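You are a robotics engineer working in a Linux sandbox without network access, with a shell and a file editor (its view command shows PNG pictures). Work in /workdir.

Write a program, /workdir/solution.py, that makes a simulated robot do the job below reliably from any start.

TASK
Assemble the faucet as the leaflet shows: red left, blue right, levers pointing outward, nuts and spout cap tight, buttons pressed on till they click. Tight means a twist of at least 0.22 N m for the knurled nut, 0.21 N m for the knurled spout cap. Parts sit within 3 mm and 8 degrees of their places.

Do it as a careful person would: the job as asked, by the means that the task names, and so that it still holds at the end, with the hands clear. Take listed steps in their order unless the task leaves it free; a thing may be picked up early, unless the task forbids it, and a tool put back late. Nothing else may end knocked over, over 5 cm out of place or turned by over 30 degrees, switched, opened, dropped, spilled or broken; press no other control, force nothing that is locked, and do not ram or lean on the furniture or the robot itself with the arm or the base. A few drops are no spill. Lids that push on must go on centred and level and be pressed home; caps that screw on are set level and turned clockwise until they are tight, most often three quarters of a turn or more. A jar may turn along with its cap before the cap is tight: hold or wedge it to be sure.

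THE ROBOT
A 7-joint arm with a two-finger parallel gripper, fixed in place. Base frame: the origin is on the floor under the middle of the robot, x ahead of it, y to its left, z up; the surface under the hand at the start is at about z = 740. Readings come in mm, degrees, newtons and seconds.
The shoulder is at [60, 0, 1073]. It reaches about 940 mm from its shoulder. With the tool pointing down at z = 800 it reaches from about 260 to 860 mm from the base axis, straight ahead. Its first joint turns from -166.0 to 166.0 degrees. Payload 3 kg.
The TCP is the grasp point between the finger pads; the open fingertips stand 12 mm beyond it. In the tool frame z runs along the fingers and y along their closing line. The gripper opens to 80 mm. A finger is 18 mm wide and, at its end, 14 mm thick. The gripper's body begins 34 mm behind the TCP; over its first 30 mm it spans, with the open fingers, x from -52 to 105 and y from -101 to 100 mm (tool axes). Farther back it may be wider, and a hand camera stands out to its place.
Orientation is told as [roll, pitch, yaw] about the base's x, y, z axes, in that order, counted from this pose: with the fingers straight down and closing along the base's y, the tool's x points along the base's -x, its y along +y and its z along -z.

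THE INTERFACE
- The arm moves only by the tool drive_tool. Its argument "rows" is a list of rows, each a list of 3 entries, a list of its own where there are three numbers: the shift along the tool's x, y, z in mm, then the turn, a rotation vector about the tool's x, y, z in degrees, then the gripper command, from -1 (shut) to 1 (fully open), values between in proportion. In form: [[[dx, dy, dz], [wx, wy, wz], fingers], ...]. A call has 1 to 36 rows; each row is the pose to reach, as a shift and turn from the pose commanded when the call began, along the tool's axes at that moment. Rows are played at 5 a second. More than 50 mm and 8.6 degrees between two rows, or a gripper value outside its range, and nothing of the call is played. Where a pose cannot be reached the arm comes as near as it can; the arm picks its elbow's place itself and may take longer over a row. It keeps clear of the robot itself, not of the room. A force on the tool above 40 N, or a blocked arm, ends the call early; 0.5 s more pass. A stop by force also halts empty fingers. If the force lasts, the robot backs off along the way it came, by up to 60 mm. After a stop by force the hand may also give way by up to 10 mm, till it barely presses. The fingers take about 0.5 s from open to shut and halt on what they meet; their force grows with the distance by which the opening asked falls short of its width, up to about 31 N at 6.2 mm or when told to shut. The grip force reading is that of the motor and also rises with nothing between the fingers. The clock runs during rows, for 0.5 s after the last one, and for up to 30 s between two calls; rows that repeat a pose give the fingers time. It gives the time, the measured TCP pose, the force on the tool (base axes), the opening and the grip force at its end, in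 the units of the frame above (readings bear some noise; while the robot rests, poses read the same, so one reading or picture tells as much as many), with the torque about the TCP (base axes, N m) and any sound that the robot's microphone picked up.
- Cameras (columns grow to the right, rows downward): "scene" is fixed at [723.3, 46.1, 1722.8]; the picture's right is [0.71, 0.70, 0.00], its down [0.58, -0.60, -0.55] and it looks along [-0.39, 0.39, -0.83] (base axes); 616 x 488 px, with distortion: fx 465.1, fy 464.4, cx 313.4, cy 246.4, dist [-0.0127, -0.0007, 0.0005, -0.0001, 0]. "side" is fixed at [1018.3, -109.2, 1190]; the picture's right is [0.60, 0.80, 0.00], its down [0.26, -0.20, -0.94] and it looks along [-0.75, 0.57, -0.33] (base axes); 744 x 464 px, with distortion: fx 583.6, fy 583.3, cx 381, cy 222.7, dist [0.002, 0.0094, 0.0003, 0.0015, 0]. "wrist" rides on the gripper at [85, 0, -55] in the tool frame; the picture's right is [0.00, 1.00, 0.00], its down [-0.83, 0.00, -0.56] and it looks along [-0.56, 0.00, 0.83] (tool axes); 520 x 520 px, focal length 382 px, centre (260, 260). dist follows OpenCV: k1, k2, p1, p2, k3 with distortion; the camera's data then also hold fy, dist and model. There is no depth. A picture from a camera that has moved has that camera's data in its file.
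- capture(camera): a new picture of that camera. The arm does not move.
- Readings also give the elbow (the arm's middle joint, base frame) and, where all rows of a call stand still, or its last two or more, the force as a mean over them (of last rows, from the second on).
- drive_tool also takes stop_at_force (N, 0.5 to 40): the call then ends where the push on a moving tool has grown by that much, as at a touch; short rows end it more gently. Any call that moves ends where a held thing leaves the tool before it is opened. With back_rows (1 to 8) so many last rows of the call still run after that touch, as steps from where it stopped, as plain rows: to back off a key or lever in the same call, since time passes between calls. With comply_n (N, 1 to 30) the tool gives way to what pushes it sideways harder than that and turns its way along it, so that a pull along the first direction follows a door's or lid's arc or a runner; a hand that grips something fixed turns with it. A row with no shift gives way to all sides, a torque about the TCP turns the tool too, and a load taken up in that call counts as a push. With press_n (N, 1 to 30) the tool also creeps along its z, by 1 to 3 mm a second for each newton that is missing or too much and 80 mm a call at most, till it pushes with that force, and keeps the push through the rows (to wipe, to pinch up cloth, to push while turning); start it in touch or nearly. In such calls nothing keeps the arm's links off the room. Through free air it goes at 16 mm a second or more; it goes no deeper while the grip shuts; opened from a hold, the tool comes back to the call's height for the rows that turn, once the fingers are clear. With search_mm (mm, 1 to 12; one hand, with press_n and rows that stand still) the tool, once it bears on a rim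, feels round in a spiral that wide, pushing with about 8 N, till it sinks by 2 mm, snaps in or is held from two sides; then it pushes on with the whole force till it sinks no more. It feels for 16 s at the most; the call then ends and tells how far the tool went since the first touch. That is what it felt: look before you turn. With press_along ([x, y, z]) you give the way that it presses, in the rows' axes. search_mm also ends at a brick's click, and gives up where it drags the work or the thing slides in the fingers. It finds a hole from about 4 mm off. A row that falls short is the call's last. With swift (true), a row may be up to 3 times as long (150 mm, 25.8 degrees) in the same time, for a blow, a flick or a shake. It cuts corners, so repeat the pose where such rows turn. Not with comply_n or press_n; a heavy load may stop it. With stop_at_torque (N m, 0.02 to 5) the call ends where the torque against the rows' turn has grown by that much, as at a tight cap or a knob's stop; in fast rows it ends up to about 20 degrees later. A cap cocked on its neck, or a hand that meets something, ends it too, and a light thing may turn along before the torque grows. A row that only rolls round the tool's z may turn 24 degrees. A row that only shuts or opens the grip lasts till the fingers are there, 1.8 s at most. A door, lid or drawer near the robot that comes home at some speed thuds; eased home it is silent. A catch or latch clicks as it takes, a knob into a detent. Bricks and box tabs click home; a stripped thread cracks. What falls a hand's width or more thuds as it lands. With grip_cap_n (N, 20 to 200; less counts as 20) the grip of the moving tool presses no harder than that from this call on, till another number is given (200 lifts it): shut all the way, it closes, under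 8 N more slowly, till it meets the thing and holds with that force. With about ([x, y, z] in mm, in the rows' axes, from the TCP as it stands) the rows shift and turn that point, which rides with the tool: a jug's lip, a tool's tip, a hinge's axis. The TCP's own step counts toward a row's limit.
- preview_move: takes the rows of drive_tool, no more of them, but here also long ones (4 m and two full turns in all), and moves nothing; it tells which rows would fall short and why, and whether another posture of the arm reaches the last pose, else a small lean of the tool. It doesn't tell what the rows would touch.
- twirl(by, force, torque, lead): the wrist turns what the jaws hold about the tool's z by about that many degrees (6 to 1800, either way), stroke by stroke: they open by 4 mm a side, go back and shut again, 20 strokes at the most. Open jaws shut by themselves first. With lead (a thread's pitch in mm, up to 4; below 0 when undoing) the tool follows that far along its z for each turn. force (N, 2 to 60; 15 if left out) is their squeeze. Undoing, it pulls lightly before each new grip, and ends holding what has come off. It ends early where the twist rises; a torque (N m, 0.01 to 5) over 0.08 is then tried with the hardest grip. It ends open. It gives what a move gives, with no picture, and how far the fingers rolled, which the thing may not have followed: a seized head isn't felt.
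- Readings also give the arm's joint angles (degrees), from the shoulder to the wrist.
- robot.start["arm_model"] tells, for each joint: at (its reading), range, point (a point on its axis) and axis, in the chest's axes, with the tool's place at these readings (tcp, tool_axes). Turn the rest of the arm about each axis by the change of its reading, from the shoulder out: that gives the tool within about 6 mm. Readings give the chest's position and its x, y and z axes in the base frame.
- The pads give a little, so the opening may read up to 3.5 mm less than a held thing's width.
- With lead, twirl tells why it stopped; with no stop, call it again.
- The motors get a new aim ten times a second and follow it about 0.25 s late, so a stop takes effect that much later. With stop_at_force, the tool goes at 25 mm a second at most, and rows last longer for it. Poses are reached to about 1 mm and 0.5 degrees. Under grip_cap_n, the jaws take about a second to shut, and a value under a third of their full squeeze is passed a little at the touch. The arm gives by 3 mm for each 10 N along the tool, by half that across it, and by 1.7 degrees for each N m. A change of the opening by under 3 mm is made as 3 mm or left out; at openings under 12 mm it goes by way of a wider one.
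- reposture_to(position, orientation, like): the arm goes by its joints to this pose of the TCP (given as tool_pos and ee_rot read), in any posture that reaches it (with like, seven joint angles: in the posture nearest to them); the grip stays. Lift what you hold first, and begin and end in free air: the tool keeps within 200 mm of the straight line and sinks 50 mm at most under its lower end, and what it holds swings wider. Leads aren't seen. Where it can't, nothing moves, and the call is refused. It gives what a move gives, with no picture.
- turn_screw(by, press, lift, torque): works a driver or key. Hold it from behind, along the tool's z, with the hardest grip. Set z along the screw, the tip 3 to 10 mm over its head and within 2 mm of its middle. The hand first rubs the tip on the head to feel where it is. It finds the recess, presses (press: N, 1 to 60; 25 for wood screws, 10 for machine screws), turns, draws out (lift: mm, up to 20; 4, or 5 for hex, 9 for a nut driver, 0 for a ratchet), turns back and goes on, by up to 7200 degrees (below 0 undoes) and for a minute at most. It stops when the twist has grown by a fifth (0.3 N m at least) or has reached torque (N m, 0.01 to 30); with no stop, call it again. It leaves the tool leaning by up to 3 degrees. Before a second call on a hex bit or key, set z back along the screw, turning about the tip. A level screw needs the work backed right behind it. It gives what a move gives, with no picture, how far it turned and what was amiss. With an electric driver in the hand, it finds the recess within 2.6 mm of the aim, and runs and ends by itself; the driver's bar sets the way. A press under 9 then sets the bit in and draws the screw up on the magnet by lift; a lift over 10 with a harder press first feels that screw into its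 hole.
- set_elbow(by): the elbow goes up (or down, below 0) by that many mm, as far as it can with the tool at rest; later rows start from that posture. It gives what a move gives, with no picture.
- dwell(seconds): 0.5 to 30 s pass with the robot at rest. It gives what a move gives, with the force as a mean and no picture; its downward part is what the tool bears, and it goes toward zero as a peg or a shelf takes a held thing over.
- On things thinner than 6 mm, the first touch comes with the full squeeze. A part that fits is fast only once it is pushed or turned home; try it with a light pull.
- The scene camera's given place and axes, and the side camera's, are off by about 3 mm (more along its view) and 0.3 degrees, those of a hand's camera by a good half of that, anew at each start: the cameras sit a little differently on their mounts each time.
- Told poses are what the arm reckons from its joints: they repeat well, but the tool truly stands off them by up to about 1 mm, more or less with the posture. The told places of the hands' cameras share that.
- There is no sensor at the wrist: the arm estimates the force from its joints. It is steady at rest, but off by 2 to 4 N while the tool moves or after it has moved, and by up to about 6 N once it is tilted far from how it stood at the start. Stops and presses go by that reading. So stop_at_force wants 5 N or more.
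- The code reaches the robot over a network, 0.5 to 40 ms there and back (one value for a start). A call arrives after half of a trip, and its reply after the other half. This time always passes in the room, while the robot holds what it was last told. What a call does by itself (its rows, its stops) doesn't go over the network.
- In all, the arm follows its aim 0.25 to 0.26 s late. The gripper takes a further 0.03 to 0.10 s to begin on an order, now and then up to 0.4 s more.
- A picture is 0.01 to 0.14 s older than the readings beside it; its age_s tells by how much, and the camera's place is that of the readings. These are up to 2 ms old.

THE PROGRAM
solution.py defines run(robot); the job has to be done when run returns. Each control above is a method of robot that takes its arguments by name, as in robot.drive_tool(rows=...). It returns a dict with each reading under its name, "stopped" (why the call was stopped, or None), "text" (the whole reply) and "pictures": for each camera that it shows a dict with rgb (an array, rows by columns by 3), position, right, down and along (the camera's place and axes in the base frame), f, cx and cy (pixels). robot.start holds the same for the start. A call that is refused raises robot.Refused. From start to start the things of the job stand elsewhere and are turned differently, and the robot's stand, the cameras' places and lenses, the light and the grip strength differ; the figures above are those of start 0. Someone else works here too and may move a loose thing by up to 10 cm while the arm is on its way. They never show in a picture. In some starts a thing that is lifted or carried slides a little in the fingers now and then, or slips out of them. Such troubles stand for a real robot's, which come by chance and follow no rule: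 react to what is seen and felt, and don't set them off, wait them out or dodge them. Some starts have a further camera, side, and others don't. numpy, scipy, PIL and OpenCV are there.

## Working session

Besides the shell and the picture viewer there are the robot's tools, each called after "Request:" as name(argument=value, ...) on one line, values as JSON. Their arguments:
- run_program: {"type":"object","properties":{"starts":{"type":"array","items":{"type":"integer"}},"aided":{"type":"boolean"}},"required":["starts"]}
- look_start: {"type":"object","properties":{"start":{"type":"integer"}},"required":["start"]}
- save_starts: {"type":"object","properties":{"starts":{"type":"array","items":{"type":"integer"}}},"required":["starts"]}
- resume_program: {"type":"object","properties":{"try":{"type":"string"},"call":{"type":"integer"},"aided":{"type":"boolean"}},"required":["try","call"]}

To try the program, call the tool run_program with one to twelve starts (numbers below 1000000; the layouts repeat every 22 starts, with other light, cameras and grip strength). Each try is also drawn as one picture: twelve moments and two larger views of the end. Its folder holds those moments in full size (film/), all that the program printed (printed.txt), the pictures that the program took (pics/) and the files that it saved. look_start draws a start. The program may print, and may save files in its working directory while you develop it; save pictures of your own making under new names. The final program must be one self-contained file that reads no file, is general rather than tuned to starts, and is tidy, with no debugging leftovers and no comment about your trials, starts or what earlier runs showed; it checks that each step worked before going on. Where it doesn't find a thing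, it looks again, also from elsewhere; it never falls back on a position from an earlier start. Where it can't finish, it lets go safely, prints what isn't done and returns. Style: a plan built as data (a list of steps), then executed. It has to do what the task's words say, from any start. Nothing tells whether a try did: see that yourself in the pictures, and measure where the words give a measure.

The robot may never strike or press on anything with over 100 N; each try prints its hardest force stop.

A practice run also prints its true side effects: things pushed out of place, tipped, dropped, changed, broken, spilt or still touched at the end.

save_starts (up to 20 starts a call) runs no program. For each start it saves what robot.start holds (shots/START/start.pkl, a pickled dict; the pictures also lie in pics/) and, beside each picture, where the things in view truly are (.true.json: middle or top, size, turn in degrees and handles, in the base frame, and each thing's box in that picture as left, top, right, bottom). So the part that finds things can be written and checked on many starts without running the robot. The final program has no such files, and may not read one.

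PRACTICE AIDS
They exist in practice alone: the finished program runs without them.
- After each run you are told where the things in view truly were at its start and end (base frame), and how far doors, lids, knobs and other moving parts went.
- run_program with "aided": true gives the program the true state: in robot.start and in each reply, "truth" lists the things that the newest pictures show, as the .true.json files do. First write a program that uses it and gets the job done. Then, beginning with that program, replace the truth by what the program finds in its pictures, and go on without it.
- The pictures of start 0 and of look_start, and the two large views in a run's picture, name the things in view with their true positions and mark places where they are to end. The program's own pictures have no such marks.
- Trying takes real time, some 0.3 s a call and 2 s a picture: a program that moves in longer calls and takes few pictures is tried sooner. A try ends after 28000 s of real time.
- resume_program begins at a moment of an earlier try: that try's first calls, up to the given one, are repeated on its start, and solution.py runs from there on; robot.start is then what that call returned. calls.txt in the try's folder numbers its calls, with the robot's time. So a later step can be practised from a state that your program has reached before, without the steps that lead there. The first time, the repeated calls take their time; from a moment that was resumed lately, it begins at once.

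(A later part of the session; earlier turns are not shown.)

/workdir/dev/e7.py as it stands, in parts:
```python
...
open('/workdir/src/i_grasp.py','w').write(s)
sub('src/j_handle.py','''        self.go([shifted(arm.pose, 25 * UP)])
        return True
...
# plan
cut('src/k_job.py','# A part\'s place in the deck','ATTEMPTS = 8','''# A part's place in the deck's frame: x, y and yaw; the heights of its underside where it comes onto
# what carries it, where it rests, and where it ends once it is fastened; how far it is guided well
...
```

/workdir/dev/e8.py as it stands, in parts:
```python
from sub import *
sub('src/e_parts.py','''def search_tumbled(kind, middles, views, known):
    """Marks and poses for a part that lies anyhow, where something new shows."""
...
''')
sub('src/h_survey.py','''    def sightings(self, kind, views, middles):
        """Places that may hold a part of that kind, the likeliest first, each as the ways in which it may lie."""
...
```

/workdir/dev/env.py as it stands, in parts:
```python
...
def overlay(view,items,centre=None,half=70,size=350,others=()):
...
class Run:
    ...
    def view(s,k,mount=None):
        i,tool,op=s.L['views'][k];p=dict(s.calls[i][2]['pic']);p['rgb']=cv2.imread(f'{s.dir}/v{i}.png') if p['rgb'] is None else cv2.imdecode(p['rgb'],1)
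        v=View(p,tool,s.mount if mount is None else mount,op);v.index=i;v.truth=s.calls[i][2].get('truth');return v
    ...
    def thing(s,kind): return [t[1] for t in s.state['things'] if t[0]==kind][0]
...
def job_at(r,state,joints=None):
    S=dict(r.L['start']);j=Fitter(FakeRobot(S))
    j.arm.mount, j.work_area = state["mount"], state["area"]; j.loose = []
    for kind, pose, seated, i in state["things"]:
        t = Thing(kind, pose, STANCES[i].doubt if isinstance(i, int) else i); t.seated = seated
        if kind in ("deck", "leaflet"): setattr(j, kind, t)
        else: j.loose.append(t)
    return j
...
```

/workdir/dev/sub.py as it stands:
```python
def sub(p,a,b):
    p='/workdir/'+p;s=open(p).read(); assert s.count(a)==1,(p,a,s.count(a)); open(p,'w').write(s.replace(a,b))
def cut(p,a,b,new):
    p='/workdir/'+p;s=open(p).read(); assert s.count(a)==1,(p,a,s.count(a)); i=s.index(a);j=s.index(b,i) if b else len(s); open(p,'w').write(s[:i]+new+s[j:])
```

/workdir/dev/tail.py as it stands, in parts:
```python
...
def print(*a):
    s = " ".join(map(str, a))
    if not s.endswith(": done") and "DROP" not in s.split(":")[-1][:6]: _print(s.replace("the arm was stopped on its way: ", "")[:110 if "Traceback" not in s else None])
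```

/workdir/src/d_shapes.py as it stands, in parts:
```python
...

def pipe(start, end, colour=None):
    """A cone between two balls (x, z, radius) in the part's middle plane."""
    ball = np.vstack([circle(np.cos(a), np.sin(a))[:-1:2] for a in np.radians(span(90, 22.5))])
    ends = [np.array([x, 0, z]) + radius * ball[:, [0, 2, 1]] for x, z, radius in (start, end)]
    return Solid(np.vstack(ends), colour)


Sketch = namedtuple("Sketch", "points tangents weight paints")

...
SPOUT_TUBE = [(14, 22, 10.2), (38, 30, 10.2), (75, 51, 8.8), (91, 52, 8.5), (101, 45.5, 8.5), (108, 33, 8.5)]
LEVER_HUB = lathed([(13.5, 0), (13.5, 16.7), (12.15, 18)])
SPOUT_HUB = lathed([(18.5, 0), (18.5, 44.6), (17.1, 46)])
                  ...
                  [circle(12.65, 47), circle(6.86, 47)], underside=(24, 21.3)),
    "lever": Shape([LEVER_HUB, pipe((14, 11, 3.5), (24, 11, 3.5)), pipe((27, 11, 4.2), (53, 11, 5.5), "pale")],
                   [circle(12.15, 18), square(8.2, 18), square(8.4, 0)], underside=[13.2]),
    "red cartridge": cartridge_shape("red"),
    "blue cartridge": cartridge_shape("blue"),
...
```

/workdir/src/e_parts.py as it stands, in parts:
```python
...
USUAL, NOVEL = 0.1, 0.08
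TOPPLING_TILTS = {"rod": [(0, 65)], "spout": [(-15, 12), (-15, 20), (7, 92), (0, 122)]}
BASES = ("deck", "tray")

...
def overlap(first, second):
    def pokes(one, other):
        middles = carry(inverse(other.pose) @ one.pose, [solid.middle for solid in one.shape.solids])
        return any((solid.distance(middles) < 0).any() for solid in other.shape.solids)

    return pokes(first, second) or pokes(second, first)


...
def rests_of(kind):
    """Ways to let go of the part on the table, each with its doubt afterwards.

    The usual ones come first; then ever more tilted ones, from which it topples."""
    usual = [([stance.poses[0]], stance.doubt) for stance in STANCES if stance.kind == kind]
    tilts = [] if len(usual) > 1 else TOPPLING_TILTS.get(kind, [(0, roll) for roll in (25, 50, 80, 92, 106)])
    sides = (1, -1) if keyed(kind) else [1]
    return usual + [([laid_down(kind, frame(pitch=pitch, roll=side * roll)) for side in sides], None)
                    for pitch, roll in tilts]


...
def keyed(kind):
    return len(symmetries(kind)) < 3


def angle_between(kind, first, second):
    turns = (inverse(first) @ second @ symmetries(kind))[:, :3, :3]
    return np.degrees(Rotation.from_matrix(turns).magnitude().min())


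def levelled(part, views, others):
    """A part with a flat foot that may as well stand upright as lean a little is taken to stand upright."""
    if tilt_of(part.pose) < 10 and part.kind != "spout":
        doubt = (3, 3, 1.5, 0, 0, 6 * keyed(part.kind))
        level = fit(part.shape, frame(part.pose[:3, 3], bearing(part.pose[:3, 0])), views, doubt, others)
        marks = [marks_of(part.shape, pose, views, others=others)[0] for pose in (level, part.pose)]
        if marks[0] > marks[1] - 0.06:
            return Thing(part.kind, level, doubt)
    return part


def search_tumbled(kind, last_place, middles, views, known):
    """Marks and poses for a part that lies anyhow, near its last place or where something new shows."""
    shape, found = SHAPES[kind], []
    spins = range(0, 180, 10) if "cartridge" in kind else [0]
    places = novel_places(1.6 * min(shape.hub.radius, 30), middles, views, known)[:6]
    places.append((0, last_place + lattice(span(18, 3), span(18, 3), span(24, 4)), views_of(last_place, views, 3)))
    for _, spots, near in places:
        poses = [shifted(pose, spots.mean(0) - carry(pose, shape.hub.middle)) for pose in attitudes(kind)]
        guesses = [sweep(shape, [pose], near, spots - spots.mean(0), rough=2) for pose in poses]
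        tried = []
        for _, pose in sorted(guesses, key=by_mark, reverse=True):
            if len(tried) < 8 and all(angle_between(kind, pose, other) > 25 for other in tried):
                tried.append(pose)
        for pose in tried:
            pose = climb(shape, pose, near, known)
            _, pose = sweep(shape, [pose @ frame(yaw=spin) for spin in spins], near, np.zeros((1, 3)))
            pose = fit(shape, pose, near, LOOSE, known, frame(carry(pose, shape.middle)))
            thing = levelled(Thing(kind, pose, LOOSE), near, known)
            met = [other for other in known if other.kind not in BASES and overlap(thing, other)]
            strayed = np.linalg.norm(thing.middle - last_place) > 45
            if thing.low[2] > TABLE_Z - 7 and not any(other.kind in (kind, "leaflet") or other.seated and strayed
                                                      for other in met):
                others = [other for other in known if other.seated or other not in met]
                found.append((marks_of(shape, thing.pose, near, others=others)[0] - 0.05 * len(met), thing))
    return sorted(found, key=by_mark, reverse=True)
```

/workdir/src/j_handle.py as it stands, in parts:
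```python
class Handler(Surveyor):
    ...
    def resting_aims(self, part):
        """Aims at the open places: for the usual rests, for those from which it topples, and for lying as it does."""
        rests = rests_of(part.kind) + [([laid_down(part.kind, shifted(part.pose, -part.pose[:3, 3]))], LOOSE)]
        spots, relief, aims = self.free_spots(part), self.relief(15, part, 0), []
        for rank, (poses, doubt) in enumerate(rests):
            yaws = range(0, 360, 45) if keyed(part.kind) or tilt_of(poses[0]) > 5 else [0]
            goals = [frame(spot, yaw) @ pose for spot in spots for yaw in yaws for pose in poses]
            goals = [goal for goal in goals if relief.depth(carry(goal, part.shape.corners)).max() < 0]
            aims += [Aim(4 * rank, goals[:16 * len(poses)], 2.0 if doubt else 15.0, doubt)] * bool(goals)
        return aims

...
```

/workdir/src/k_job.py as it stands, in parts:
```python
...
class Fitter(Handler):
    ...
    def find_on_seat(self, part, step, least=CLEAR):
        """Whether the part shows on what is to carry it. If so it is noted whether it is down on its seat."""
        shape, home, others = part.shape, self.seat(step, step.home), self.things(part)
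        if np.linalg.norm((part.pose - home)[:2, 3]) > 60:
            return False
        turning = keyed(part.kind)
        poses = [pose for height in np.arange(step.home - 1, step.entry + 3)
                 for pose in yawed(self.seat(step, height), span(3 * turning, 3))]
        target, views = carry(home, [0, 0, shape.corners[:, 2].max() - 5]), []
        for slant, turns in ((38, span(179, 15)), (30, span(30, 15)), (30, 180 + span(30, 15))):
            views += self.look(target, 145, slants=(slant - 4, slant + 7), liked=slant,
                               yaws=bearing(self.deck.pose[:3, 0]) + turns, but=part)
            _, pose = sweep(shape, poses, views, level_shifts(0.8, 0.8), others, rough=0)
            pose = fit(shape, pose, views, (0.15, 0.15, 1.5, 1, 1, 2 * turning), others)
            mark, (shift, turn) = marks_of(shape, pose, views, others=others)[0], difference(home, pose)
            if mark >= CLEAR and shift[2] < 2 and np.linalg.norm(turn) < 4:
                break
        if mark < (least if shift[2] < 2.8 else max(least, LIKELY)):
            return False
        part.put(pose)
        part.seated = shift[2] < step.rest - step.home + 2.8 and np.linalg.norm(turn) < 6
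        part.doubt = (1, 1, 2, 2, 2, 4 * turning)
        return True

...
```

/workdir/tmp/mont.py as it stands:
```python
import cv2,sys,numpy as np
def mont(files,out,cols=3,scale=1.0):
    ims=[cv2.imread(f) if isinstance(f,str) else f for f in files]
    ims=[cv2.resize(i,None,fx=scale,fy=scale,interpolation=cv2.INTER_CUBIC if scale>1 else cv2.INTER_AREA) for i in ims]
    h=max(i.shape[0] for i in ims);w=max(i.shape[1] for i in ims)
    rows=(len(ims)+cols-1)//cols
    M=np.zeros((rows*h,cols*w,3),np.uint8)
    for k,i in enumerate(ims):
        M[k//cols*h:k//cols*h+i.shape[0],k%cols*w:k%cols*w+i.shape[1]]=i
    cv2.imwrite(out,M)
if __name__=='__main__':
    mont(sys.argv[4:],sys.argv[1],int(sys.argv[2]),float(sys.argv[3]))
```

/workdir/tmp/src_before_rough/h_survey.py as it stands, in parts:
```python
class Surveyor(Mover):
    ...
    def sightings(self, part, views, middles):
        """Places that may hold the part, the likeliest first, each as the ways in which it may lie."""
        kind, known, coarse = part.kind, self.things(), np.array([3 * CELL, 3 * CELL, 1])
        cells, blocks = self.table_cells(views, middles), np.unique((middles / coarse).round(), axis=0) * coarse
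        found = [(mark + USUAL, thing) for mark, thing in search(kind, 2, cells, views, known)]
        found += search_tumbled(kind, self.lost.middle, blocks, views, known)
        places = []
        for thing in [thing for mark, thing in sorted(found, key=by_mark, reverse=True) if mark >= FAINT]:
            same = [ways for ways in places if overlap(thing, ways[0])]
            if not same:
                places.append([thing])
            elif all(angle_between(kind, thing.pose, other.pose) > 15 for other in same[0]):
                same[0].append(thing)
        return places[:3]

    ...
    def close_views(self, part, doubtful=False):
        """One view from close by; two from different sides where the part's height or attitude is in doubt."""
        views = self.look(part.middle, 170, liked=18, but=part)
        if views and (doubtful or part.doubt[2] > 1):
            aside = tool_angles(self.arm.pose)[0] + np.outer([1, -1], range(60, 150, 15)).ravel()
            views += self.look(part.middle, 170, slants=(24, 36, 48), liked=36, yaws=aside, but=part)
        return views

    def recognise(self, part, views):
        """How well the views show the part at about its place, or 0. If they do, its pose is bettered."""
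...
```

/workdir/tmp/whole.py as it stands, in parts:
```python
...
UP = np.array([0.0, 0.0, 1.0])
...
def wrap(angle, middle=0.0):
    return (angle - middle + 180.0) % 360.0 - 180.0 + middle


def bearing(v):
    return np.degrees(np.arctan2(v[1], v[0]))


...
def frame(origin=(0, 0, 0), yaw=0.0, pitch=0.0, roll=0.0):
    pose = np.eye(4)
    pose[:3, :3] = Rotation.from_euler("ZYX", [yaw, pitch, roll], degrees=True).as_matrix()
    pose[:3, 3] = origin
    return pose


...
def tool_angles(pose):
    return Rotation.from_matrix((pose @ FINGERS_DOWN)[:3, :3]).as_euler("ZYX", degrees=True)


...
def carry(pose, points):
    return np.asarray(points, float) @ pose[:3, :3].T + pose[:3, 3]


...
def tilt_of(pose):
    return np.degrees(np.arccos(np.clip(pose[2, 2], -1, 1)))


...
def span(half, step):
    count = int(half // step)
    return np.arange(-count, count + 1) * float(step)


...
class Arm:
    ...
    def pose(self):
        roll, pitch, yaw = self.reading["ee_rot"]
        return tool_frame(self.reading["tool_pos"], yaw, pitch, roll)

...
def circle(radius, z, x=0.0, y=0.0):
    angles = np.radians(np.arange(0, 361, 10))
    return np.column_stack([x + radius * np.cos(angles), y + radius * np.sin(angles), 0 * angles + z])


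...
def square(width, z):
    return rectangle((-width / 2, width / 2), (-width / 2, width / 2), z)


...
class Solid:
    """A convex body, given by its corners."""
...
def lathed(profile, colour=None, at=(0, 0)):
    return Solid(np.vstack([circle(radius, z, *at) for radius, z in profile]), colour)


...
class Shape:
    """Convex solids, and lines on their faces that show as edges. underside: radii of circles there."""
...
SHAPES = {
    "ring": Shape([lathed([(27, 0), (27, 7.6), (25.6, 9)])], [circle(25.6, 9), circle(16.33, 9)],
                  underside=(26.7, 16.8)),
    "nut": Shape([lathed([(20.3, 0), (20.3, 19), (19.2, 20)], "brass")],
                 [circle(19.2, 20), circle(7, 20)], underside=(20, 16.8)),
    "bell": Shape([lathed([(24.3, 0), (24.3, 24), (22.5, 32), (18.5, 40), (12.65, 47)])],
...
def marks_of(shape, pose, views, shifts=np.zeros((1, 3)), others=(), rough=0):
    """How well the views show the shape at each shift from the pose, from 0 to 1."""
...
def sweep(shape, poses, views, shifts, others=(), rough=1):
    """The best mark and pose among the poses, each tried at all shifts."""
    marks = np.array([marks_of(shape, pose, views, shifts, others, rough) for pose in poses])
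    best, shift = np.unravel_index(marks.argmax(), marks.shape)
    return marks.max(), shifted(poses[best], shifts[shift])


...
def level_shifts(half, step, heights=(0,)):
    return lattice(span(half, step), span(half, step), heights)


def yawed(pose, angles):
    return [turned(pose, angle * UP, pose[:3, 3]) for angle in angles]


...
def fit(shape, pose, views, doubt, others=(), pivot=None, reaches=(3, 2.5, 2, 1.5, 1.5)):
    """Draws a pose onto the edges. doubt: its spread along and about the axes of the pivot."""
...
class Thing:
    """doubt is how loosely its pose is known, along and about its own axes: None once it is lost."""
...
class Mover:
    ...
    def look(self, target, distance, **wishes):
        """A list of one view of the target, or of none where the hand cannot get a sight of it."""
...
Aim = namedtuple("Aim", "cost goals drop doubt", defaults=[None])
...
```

View /workdir/tmp/a.png

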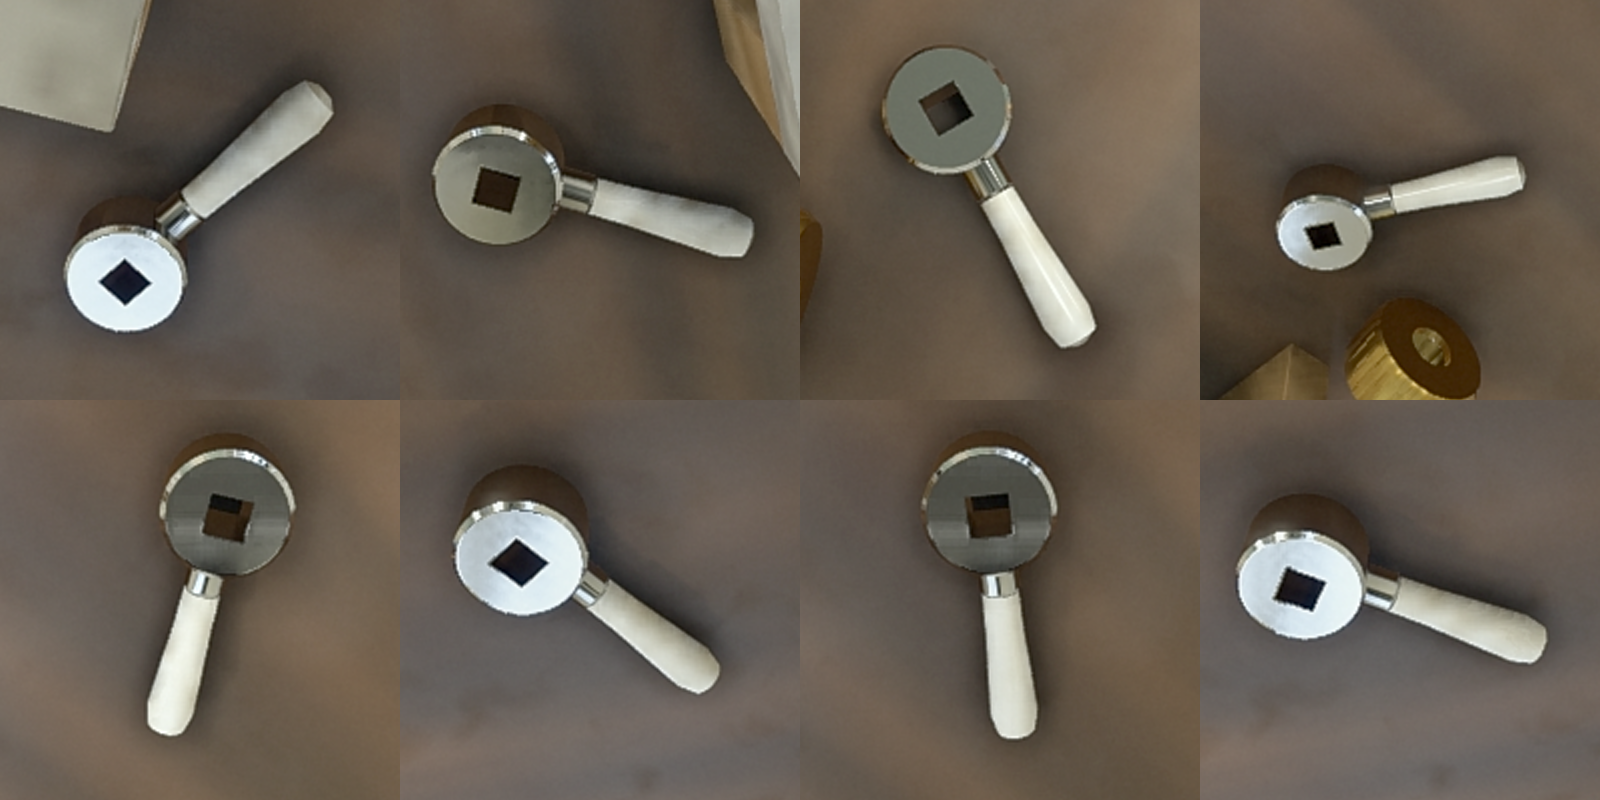

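```bash
cd /workdir/dev; cat > q.py <<'EOF'
from env import *
r=Run('029_start85')
def rod(profile,z,colour=None):
    return Solid(carry(frame((0,0,z),pitch=90),lathed(profile).corners),colour)
HUB=Shape([lathed([(12.15,0),(13.5,1.3),(13.5,16.7),(12.15,18)])],[circle(12.15,18),square(8.3,18)])
def handle(z): return Shape([rod([(3.3,13),(3.3,22)],z),rod([(3.9,22),(5.7,50),(4.2,56.5),(2,58.3)],z,'pale')])
ims=[]
for call in (1757,1826,1879,1929):
    ks=[k for k,v in enumerate(r.L['views']) if v[0]<call][-2:]
    m=[m for m in r.L['marks'] if m[0]=='recognise' and call-12<=m[1]<=call and tilt_of(m[4])<1][0]
    vs=[r.view(k) for k in ks]
    p=fit(HUB,m[4],vs,(3,3,3,0,0,3))
    h=fit(handle(9),p,vs,(0.01,0.01,5,0,0,3))
    h=fit(handle(9),h,vs,(0.01,0.01,5,0,0,3))
    print(call,p[:3,3],marks_of(HUB,p,vs),'handle z',9+h[2,3]-p[2,3],marks_of(handle(9),h,vs))
    for v in vs: ims.append(overlay(v,[(HUB,p),(handle(9),h)],carry(p,[22,0,9]),half=100,size=400))
cv2.imwrite('/workdir/tmp/a.png',np.vstack([np.hstack(ims[:4]),np.hstack(ims[4:])]))
for name in ('028_start79','028_start80','028_start84','028_start87'):
  r=Run(name)
  for m in r.L['marks']:
    if m[0]=='pick' and m[2]=='lever':
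        k=[k for k,v in enumerate(r.L['views']) if v[0]<m[1]][-1]
        vs=[r.view(k),r.view(k+1)]
        x=[x for x in r.L['marks'] if x[0]=='recognise' and x[1]<=m[1]][-1]
        p=fit(HUB,x[4],vs,(3,3,3,0,0,3))
        h=fit(handle(9),p,vs,(0.01,0.01,5,0,0,3));h=fit(handle(9),h,vs,(0.01,0.01,5,0,0,3))
        print(name,p[:3,3],marks_of(HUB,p,vs),'handle z',9+h[2,3]-p[2,3],marks_of(handle(9),h,vs))
EOF
OMP_NUM_THREADS=1 python3 q.py
```

```text
1757 [486.69 569.36 741.38] [0.76] handle z 7.449699198430267 [0.72]
1826 [379.15 378.66 741.11] [0.7] handle z 6.489626678903278 [0.63]
1879 [196.01 513.85 739.53] [0.71] handle z 8.284036064106544 [0.66]
1929 [203.26 514.67 740.45] [0.72] handle z 8.82059843429306 [0.63]
028_start79 [-112.52  648.86  741.5 ] [0.64] handle z 11.4942917792539 [0.72]
028_start79 [ 49.38 399.76 740.08] [0.62] handle z 12.339460833013845 [0.82]
028_start80 [531.64 466.17 739.16] [0.36] handle z 11.351937288741055 [0.34]
028_start80 [531.64 466.17 739.16] [0.36] handle z 11.351937288741055 [0.34]
028_start80 [533.42 547.18 740.19] [0.67] handle z 10.150609856092956 [0.67]
028_start80 [136.81 786.69 738.64] [0.66] handle z 12.653735994200815 [0.78]
028_start84 [426.3  181.33 739.8 ] [0.63] handle z 10.65070789162894 [0.68]
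028_start84 [650.82 369.93 739.31] [0.7] handle z 9.532957202839725 [0.73]
028_start84 [637.14 314.65 739.67] [0.71] handle z 10.59821220910544 [0.72]
028_start87 [232.99 710.24 740.92] [0.75] handle z 9.648317875969155 [0.75]
028_start87 [ 55.89 496.46 740.26] [0.71] handle z 10.840939829458875 [0.76]
```

View /workdir/tmp/a.png

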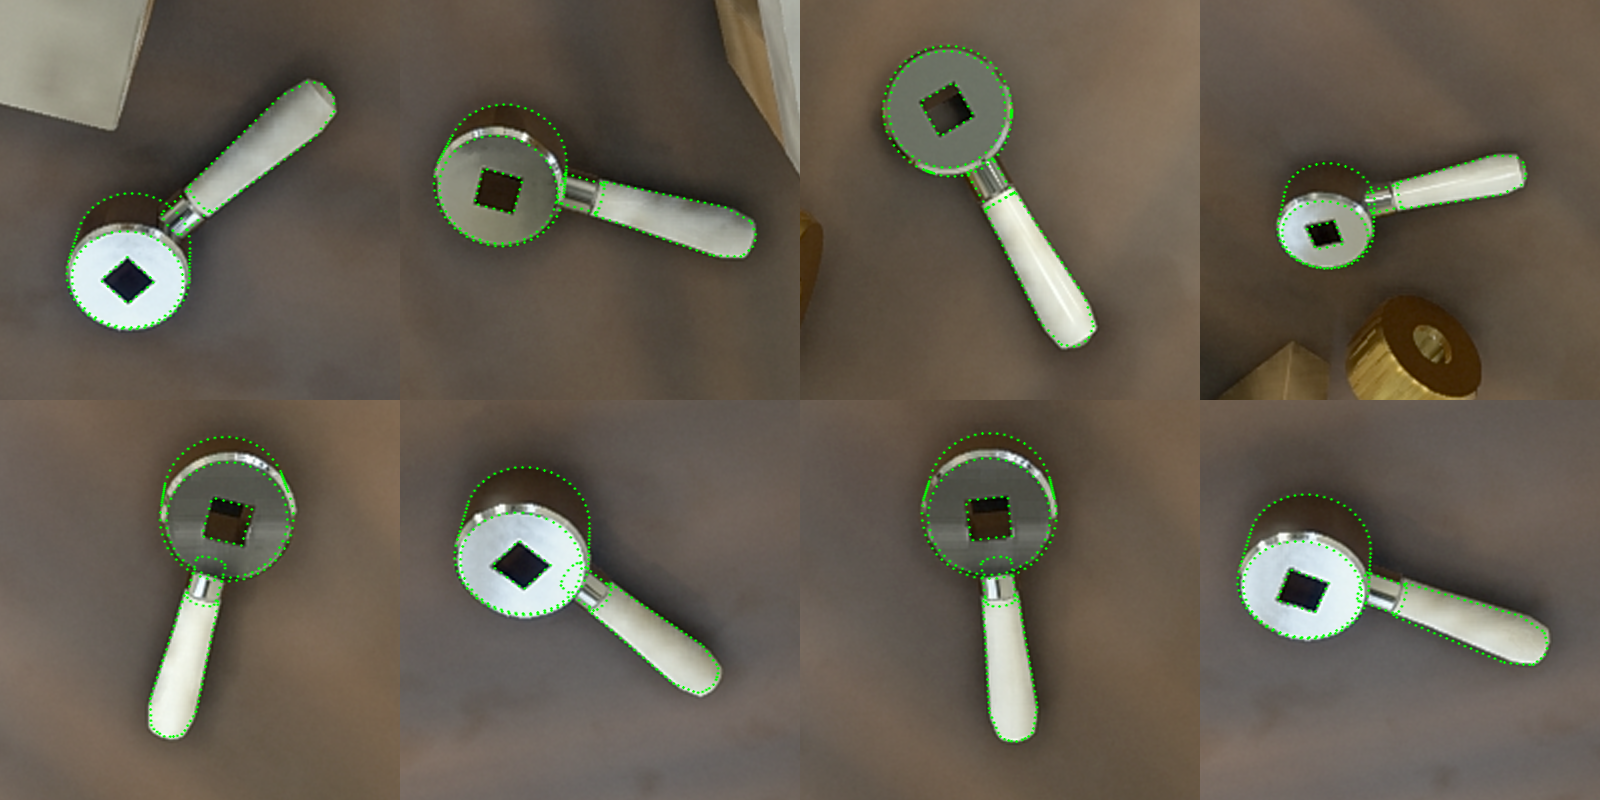

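```bash
cd /workdir/dev; cat > q.py <<'EOF'
from sub import *
cut('src/d_shapes.py','def pipe(start','Sketch =','''def pipe(*balls, colour=None):
    """The hull of balls (x, z, radius) in the part's middle plane."""
    ball = np.vstack([circle(np.cos(a), np.sin(a))[:-1:2] for a in np.radians(span(90, 22.5))])
    return Solid(np.vstack([np.array([x, 0, z]) + radius * ball[:, [0, 2, 1]] for x, z, radius in balls]), colour)


''')
sub('src/d_shapes.py','LEVER_HUB = lathed([(13.5, 0), (13.5, 16.7), (12.15, 18)])','LEVER_HUB = lathed([(12.15, 0), (13.5, 1.3), (13.5, 16.7), (12.15, 18)])')
cut('src/d_shapes.py','    "lever": Shape([LEVER_HUB','    "red cartridge"','''    "lever": Shape([LEVER_HUB, pipe((14, 11, 3.3), (22, 11, 3.3)),
                    pipe((25.5, 11, 4.1), (50, 11, 5.7), (54.6, 11, 3.8), colour="pale")],
                   [circle(12.15, 18), square(8.3, 18), square(8.3, 0)], underside=[12.15]),
''')
cut('src/e_parts.py','def levelled(','def search_tumbled','''def levelled(part, views, others):
    """A part with a flat foot and top that may as well lie level as lean a little is taken to lie level."""
    if abs(tilt_of(part.pose) - 90) > 80 and part.kind != "spout":
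        doubt = (3, 3, 1.5, 0, 0, 6 * keyed(part.kind))
        level = frame(part.pose[:3, 3], bearing(part.pose[:3, 0]), roll=180 * (part.pose[2, 2] < 0))
        level = fit(part.shape, level, views, doubt, others)
        marks = [marks_of(part.shape, pose, views, others=others)[0] for pose in (level, part.pose)]
        if marks[0] > marks[1] - 0.06:
            return Thing(part.kind, level, doubt)
    return part


def with_twin(part):
    """The part, and the same turned over if it then looks much alike."""
    over = part.pose @ frame(2 * part.shape.middle[2] * UP, roll=180)
    return [part] + [Thing(part.kind, over, part.doubt)] * (part.kind in ("lever", "ring"))


''')
sub('src/h_survey.py','''            same = [ways for ways in places if overlap(thing, ways[0])]
            if not same:
                places.append([thing])
            elif all(angle_between(kind, thing.pose, other.pose) > 15 for other in same[0]):
                same[0].append(thing)
''','''            same = [ways for ways in places if overlap(thing, ways[0])]
            if not same:
                places.append(with_twin(thing))
            elif all(angle_between(kind, thing.pose, other.pose) > 15 for other in same[0]):
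                same[0] += with_twin(thing)
''')
sub('src/h_survey.py','''        """One view from close by; two from different sides where the part's height or attitude is in doubt."""
        views = self.look(part.middle, 170, liked=18, but=part)
        if views and (doubtful or part.doubt[2] > 1):
            aside = tool_angles(self.arm.pose)[0] + np.outer([1, -1], range(60, 150, 15)).ravel()
            views += self.look(part.middle, 170, slants=(24, 36, 48), liked=36, yaws=aside, but=part)
        return views
''','''        """One view from close by; more from other sides where the part's height or attitude is in doubt.

        Which way up a lever lies shows only across its handle."""
        views = self.look(part.middle, 170, liked=18, but=part)
        sides = [tool_angles(self.arm.pose)[0] + np.outer([1, -1], range(60, 150, 15)).ravel()]
        if doubtful and part.kind == "lever":
            sides = [bearing(part.pose[:3, 0]) + across + span(30, 15) for across in (90, -90)]
        for yaws in sides if views and (doubtful or part.doubt[2] > 1) else ():
            views += self.look(part.middle, 170, slants=(24, 36, 48), liked=36, yaws=yaws, but=part)
        return views
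''')
EOF
python3 q.py; cat > q.py <<'EOF'
from env import *
r=Run('029_start85')
def both(j,pose,vs):
    out=[]
    for t in with_twin(Thing('lever',pose,(3,3,1.5,0,0,6))):
        out.append((round(tilt_of(t.pose)),round(j.recognise(t,vs),2),round(t.low[2],1)))
    return out
for call in (1757,1826,1879,1929):
    ks=[k for k,v in enumerate(r.L['views']) if v[0]<call][-2:]
    m=[m for m in r.L['marks'] if m[0]=='recognise' and call-12<=m[1]<=call and tilt_of(m[4])<1][0]
    vs=[r.view(k) for k in ks]
    j=job_at(r,r.state);j.loose=[]
    print(call,both(j,m[4],vs),[round(wrap(tool_angles(v.tool)[0]-bearing(m[4][:3,0]))) for v in vs])
for name in ('028_start79','028_start80','028_start84','028_start87'):
  r=Run(name);j=job_at(r,r.state);j.loose=[]
  for m in r.L['marks']:
    if m[0]=='pick' and m[2]=='lever':
        k=[k for k,v in enumerate(r.L['views']) if v[0]<m[1]][-1]
        vs=[r.view(k),r.view(k+1)]
        x=[x for x in r.L['marks'] if x[0]=='recognise' and x[1]<=m[1]][-1]
        print(name,both(j,x[4],vs),round(x[5],2),[round(wrap(tool_angles(v.tool)[0]-bearing(x[4][:3,0]))) for v in vs])
EOF
OMP_NUM_THREADS=1 python3 q.py
```

```text
1757 [(0, np.float64(0.78), np.float64(740.8)), (180, np.float64(0.78), np.float64(741.3))] [-135, -75]
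1826 [(0, np.float64(0.71), np.float64(741.1)), (180, np.float64(0.77), np.float64(740.8))] [-30, -105]
1879 [(0, np.float64(0.69), np.float64(739.5)), (180, np.float64(0.71), np.float64(740.8))] [14, -46]
1929 [(0, np.float64(0.69), np.float64(740.5)), (180, np.float64(0.7), np.float64(740.8))] [-7, -67]
028_start79 [(0, np.float64(0.7), np.float64(742.0)), (180, np.float64(0.64), np.float64(741.4))] 0.72 [-47, -36]
028_start79 [(0, np.float64(0.71), np.float64(740.6)), (180, np.float64(0.7), np.float64(740.2))] 0.75 [153, 180]
028_start80 [(0, np.float64(0.41), np.float64(739.9)), (180, np.float64(0.42), np.float64(739.4))] 0.82 [-44, 0]
028_start80 [(0, np.float64(0.41), np.float64(739.9)), (180, np.float64(0.42), np.float64(739.4))] 0.82 [-44, 0]
028_start80 [(0, np.float64(0.7), np.float64(739.5)), (180, np.float64(0.63), np.float64(740.2))] 0.72 [101, 0]
028_start80 [(0, np.float64(0.72), np.float64(738.5)), (180, np.float64(0.71), np.float64(739.1))] 0.76 [170, -180]
028_start84 [(0, np.float64(0.72), np.float64(739.4)), (180, np.float64(0.63), np.float64(739.7))] 0.81 [99, -150]
028_start84 [(0, np.float64(0.75), np.float64(739.4)), (180, np.float64(0.75), np.float64(739.4))] 0.78 [-176, 180]
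028_start84 [(0, np.float64(0.75), np.float64(739.7)), (180, np.float64(0.74), np.float64(739.7))] 0.78 [-145, 0]
028_start87 [(0, np.float64(0.78), np.float64(740.7)), (180, np.float64(0.77), np.float64(741.0))] 0.79 [-173, -180]
028_start87 [(0, np.float64(0.77), np.float64(740.3)), (180, np.float64(0.74), np.float64(740.4))] 0.83 [125, 180]
```

```bash
cd /workdir/dev; cat t_chain.py; cat > q.py <<'EOF'
from sub import *
sub('src/e_parts.py','''TOPPLING_TILTS = {"rod": [(0, 65)], "spout": [(-15, 12), (-15, 20), (7, 92), (0, 122)]}
''','''TOPPLING_TILTS = {"rod": [(0, 65)], "spout": [(-15, 12), (-15, 20), (7, 92), (0, 122)],
                  "ring": [(0, 25), (0, 50), (0, 72), (0, 88)], "lever": [(0, 25), (0, 44), (8, 90)]}
''')
sub('src/e_parts.py','[(0, roll) for roll in (25, 50, 80, 92, 106)]','[(0, 25), (0, 44), (0, 92), (0, 98)]')
sub('src/j_handle.py','''            aims += [Aim(4 * rank, goals[:16 * len(poses)], 2.0 if doubt else 15.0, doubt)] * bool(goals)
''','''            drop = 2.0 if doubt else 7.0 if abs(tilt_of(poses[0]) - 90) < 10 else 15.0
            aims += [Aim(4 * rank, goals[:16 * len(poses)], drop, doubt)] * bool(goals)
''')
sub('src/k_job.py','''            _, pose = sweep(shape, poses, views, level_shifts(0.8, 0.8), others, rough=0)
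''','''            _, pose = sweep(shape, poses, views, level_shifts(0.8, 0.8), others, rough=0)
            if turning and pose[2, 3] > home[2, 3] + 2.5:
                _, pose = sweep(shape, yawed(pose, span(90, 3)), views, np.zeros((1, 3)), others, rough=0)
''')
EOF
python3 q.py; sed -n 1,200p ../runs/029_start90/printed.txt
```

```text
from env import *
from multiprocessing import Pool
def stable(kind):
    A={'ring':[(0,0),(180,0),(90,0),(12,0)],'nut':[(180,0),(90,0)],'bell':[(90,0),(180,0),(118,0)],'cap':[(180,0),(90,0)],'red button':[(180,0),(90,0)],
       'lever':[(0,180),(0,90),(0,-90),(0,0)],'spout':[(7,92),(7,-92),(18.5,0),(2,0)],'rod':[(86.5,0)]}
    if 'cartridge' in kind: return [frame(pitch=91)@frame(yaw=s) for s in (45,-45,90,50,-50)]
    return [frame(pitch=p,roll=r) for p,r in A[kind]]
def place(j,part,pose):
    rel=j.relief(0,part);c=carry(pose,part.shape.corners)
    d=rel.depth(c).max();pose=shifted(pose,d*UP)
    z=carry(pose,part.shape.corners)[:,2].min()
    return pose,z
def case(seed):
    rng=np.random.default_rng(seed);L=seed%22;j=offline(L);t0=time.time()
    names=[s for s in PLAN if s.kind in KINDS and s.kind!='blue button'];step=names[rng.integers(len(names))]
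    for s in PLAN:
        seat=j.seat(s,s.rest)
        parts=[p for p in j.loose if p.kind==s.kind and not p.seated]
        if not parts:
            p=Thing(s.kind,seat);j.loose.append(p)
        else: p=min(parts,key=lambda p:np.linalg.norm(p.middle-seat[:3,3]))
        if s is step: break
        p.put(j.seat(s,s.home));p.seated=True
    A=stable(p.kind);a=A[rng.integers(len(A))];m0=p.middle.copy()
    for _ in range(500):
        u=rng.uniform();xy=m0+u*(seat[:3,3]-m0)+rng.normal(0,35,3)
        pose,z=place(j,p,frame([*xy[:2],740],rng.uniform(0,360))@laid_down(p.kind,a))
        c=carry(pose,p.shape.corners);d=j.relief(1,p).depth(c)
        if d.max()<0.6 and (abs(z-740)<0.5 or abs(z-j.deck.pose[2,3])<0.5 and j.relief(0,p).depth(c.mean(0)*[1,1,0])>800): break
    else: return ''
    p.put(pose);p.doubt=LOOSE;seats=Aim(0,[seat],step.drop);log=[]
    tag=f"{seed} {step.name} tilt{tilt_of(pose):.0f} deck{carry(inverse(j.deck.pose),p.middle).round().astype(int).tolist()} r{np.hypot(*p.middle[:2]):.0f}:"
    if ONLY: return j,p,step
    for n in range(5):
        grips=j.grips_for(p,[seats])
        if grips and grips[0].cost<EASY: log.append(f'OK{grips[0].cost:.1f}');break
        moves=j.grips_for(p,j.staging(p,seats),True)
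        if grips and (not moves or moves[0].cost>grips[0].cost-1): log.append(f'ok{grips[0].cost:.1f}');break
        if not moves: log.append('NONE');break
        doubt=moves[0].aim.doubt;rel=j.releases(p,moves[0],moves[0].aim)[0][1];pose=rel@inverse(moves[0].grasp)
        log.append(f'{"mv" if moves[0].play==4 else "ROUGH"}{moves[0].cost-moves[0].aim.cost:.1f}>t{tilt_of(pose):.0f}')
        if not doubt:
            opts=[frame(yaw=y)@b for b in [r[0][0] for r in rests_of(p.kind) if r[1]]+A for y in range(0,360,10)]
            b=min(opts,key=lambda b:angle_between(p.kind,b,pose))
            pose=frame([*carry(pose,p.shape.middle)[:2],740])@laid_down(p.kind,b);log[-1]+=f'>{tilt_of(pose):.0f}'
        p.put(pose)
    else: log.append('LOOP')
    return f"{tag} {' '.join(log)} ({time.time()-t0:.0f}s)"
ONLY=False;KINDS=list(PINCHES)
if __name__=='__main__':
    if len(sys.argv)>3: KINDS=[k for k in KINDS if any(a in k for a in sys.argv[3:])]
    with Pool(NP:=int(__import__('os').environ.get('NP',2))) as P:
        for s in P.imap(case,range(int(sys.argv[1]),int(sys.argv[2]))): print(s,flush=True)
[102] DROPPED ring -103 0 58
[159] DROPPED ring -137 -32 51
[182] found -215 -43 -68 t178 
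[202] put  t80
[235] found -373 -2 -67 t178 
right base ring: the fingers met something on their way to the ring
[271] put  t80
[302] found -422 -42 -67 t0 
[347] DROPPED red cartridge -66 22 106
[442] found 1 37 9 t90 
[461] put  t89
[498] found -398 -33 -62 t89 
[521]   in hand red cartridge [-3.8 -0.   1.8] [0. 0. 0.]
 [550]  thud
[550] DROPPED blue cartridge 102 0 111
[586] found 231 -84 -62 t89 
[631]   seat blue cartridge [-1.   0.   5.1] [-0.3 -0.2  4.2]
blue cartridge: the blue cartridge has not gone down onto its seat
[677]   seat blue cartridge [-0.6  0.6  4. ] [-0.1  0.3 -0.3]
blue cartridge: the blue cartridge has not gone down onto its seat
[720]   seat blue cartridge [1.1 0.1 5.1] [-0.3  0.6 -3.4]
blue cartridge: the blue cartridge has not gone down onto its seat
[766]   seat blue cartridge [0.  1.1 4.9] [ 0.   0.  -0.3]
blue cartridge: the blue cartridge has not gone down onto its seat
[767] FAILED blue cartridge
 [785]  thud
[785] DROPPED nut -146 -4 113
[821] found -219 -4 -62 t178 
[841] put  t80
[874] found -190 -72 -62 t178 
[896] put  t92
[925] found -301 -21 -52 t91 
right nut: the nut did not come tight
right nut: the nut did not come tight
[1223]   wound 2371 [-0.1, 0.12, 0.51]
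left bell cover: the bell is gone from under the hand
[1253] found -105 -215 -48 t0 
[1327] DROPPED lever -102 0 115
[1356] DROPPED lever 103 0 115
 [1384]  thud
[1384] DROPPED red button 50 -94 66
[1407] found 97 -157 -66 t0 
 [1465]  thud
[1465] DROPPED blue button 147 -28 114
[1502] found 191 8 -66 t0 
blue button: there is no way to take the blue button
blue button: there is no way to take the blue button
blue button: there is no way to take the blue button
blue button: there is no way to take the blue button
[1523] FAILED blue button
 [1544]  thud
[1544] DROPPED spout 205 -27 115
[1567] found 181 -70 -48 t18 
[1585] put  t18
 [1650]  thud
[1650] DROPPED cap 77 -46 108
[1673] found 88 -158 -62 t0 
[1753] END ['blue cartridge', 'blue button']
real 4436 cpu 1359 calls 1753 pics 258 MB 615
```

```bash
cd /workdir/dev; cat > q.py <<'EOF'
from env import *
ims=[]
for name,call in (('029_start90',586),('029_start90',442),('029_start90',498),('029_start85',515),('029_start88',530)):
    r=Run(name)
    ks=[k for k,v in enumerate(r.L['views']) if v[0]<call][-2:]
    m=[m for m in r.L['marks'] if m[0]=='recognise' and call-12<=m[1]<=call]
    for x in m: print(call,x[1],x[2],round(tilt_of(x[4])),'spin',round(bearing((x[4][2,1],x[4][2,0]))),round(x[5],2),x[4][:3,3])
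    best=max(m,key=lambda x:x[5]);S=SHAPES[best[2]]
    vs=[r.view(k) for k in ks]
    spins=range(-90,90,10)
    print(np.array([marks_of(S,best[4]@frame(yaw=s),vs)[0] for s in spins]))
    for v in vs:
        ims.append(overlay(v,[(S,best[4])],carry(best[4],S.middle),half=110,size=400))
    o=[o for o in v.truth if best[2] in o['name']]; print([(x['centre'],x['yaw'],x['tilt']) for x in o])
ims+=[ims[0]*0]*2
cv2.imwrite('/workdir/tmp/a.png',np.vstack([np.hstack(ims[:4]),np.hstack(ims[4:8]),np.hstack(ims[8:])]))
EOF
OMP_NUM_THREADS=1 python3 q.py
```

```text
586 586 blue cartridge 89 spin -106 0.59 [552.31 171.31 749.32]
586 586 blue cartridge 90 spin 0 0.58 [552.37 170.99 750.01]
586 586 blue cartridge 102 spin -105 0.34 [549.55 173.59 756.66]
[0.62 0.6  0.54 0.52 0.52 0.53 0.53 0.55 0.57 0.59 0.57 0.54 0.52 0.51 0.51 0.52 0.55 0.58]
[([588.0, 190.0, 750.0], 119.0, 90)]
442 442 red cartridge 90 spin 74 0.49 [484.94 468.86 820.4 ]
442 442 red cartridge 146 spin 86 0.05 [497.96 470.28 842.56]
442 442 red cartridge 135 spin -87 0.11 [491.06 470.64 841.98]
[0.51 0.46 0.41 0.37 0.39 0.44 0.46 0.47 0.47 0.49 0.47 0.44 0.41 0.41 0.45 0.44 0.48 0.51]
[([512.0, 439.0, 822.0], 41.0, 90)]
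498 498 red cartridge 90 spin 0 0.43 [153.46 702.39 749.74]
498 498 red cartridge 89 spin 30 0.54 [153.74 702.54 749.13]
498 498 red cartridge 89 spin -60 0.52 [153.92 702.62 748.93]
[0.52 0.51 0.48 0.45 0.43 0.42 0.44 0.48 0.52 0.54 0.53 0.49 0.45 0.43 0.43 0.46 0.49 0.5 ]
[([180.0, 672.0, 750.0], -140.0, 90)]
515 515 red cartridge 91 spin -84 0.46 [661.01 486.91 752.13]
[0.46 0.43 0.38 0.38 0.4  0.43 0.43 0.44 0.45 0.46 0.44 0.39 0.4  0.42 0.45 0.45 0.48 0.49]
[([678.0, 451.0, 750.0], 25.0, 90)]
530 530 red cartridge 90 spin -70 0.41 [203.82 546.84 822.06]
530 530 red cartridge 135 spin -101 0.11 [205.34 548.11 833.7 ]
[0.45 0.42 0.39 0.38 0.37 0.42 0.41 0.41 0.41 0.4  0.38 0.38 0.35 0.39 0.43 0.42 0.44 0.45]
[([178.0, 516.0, 822.0], 139.0, 90)]
```

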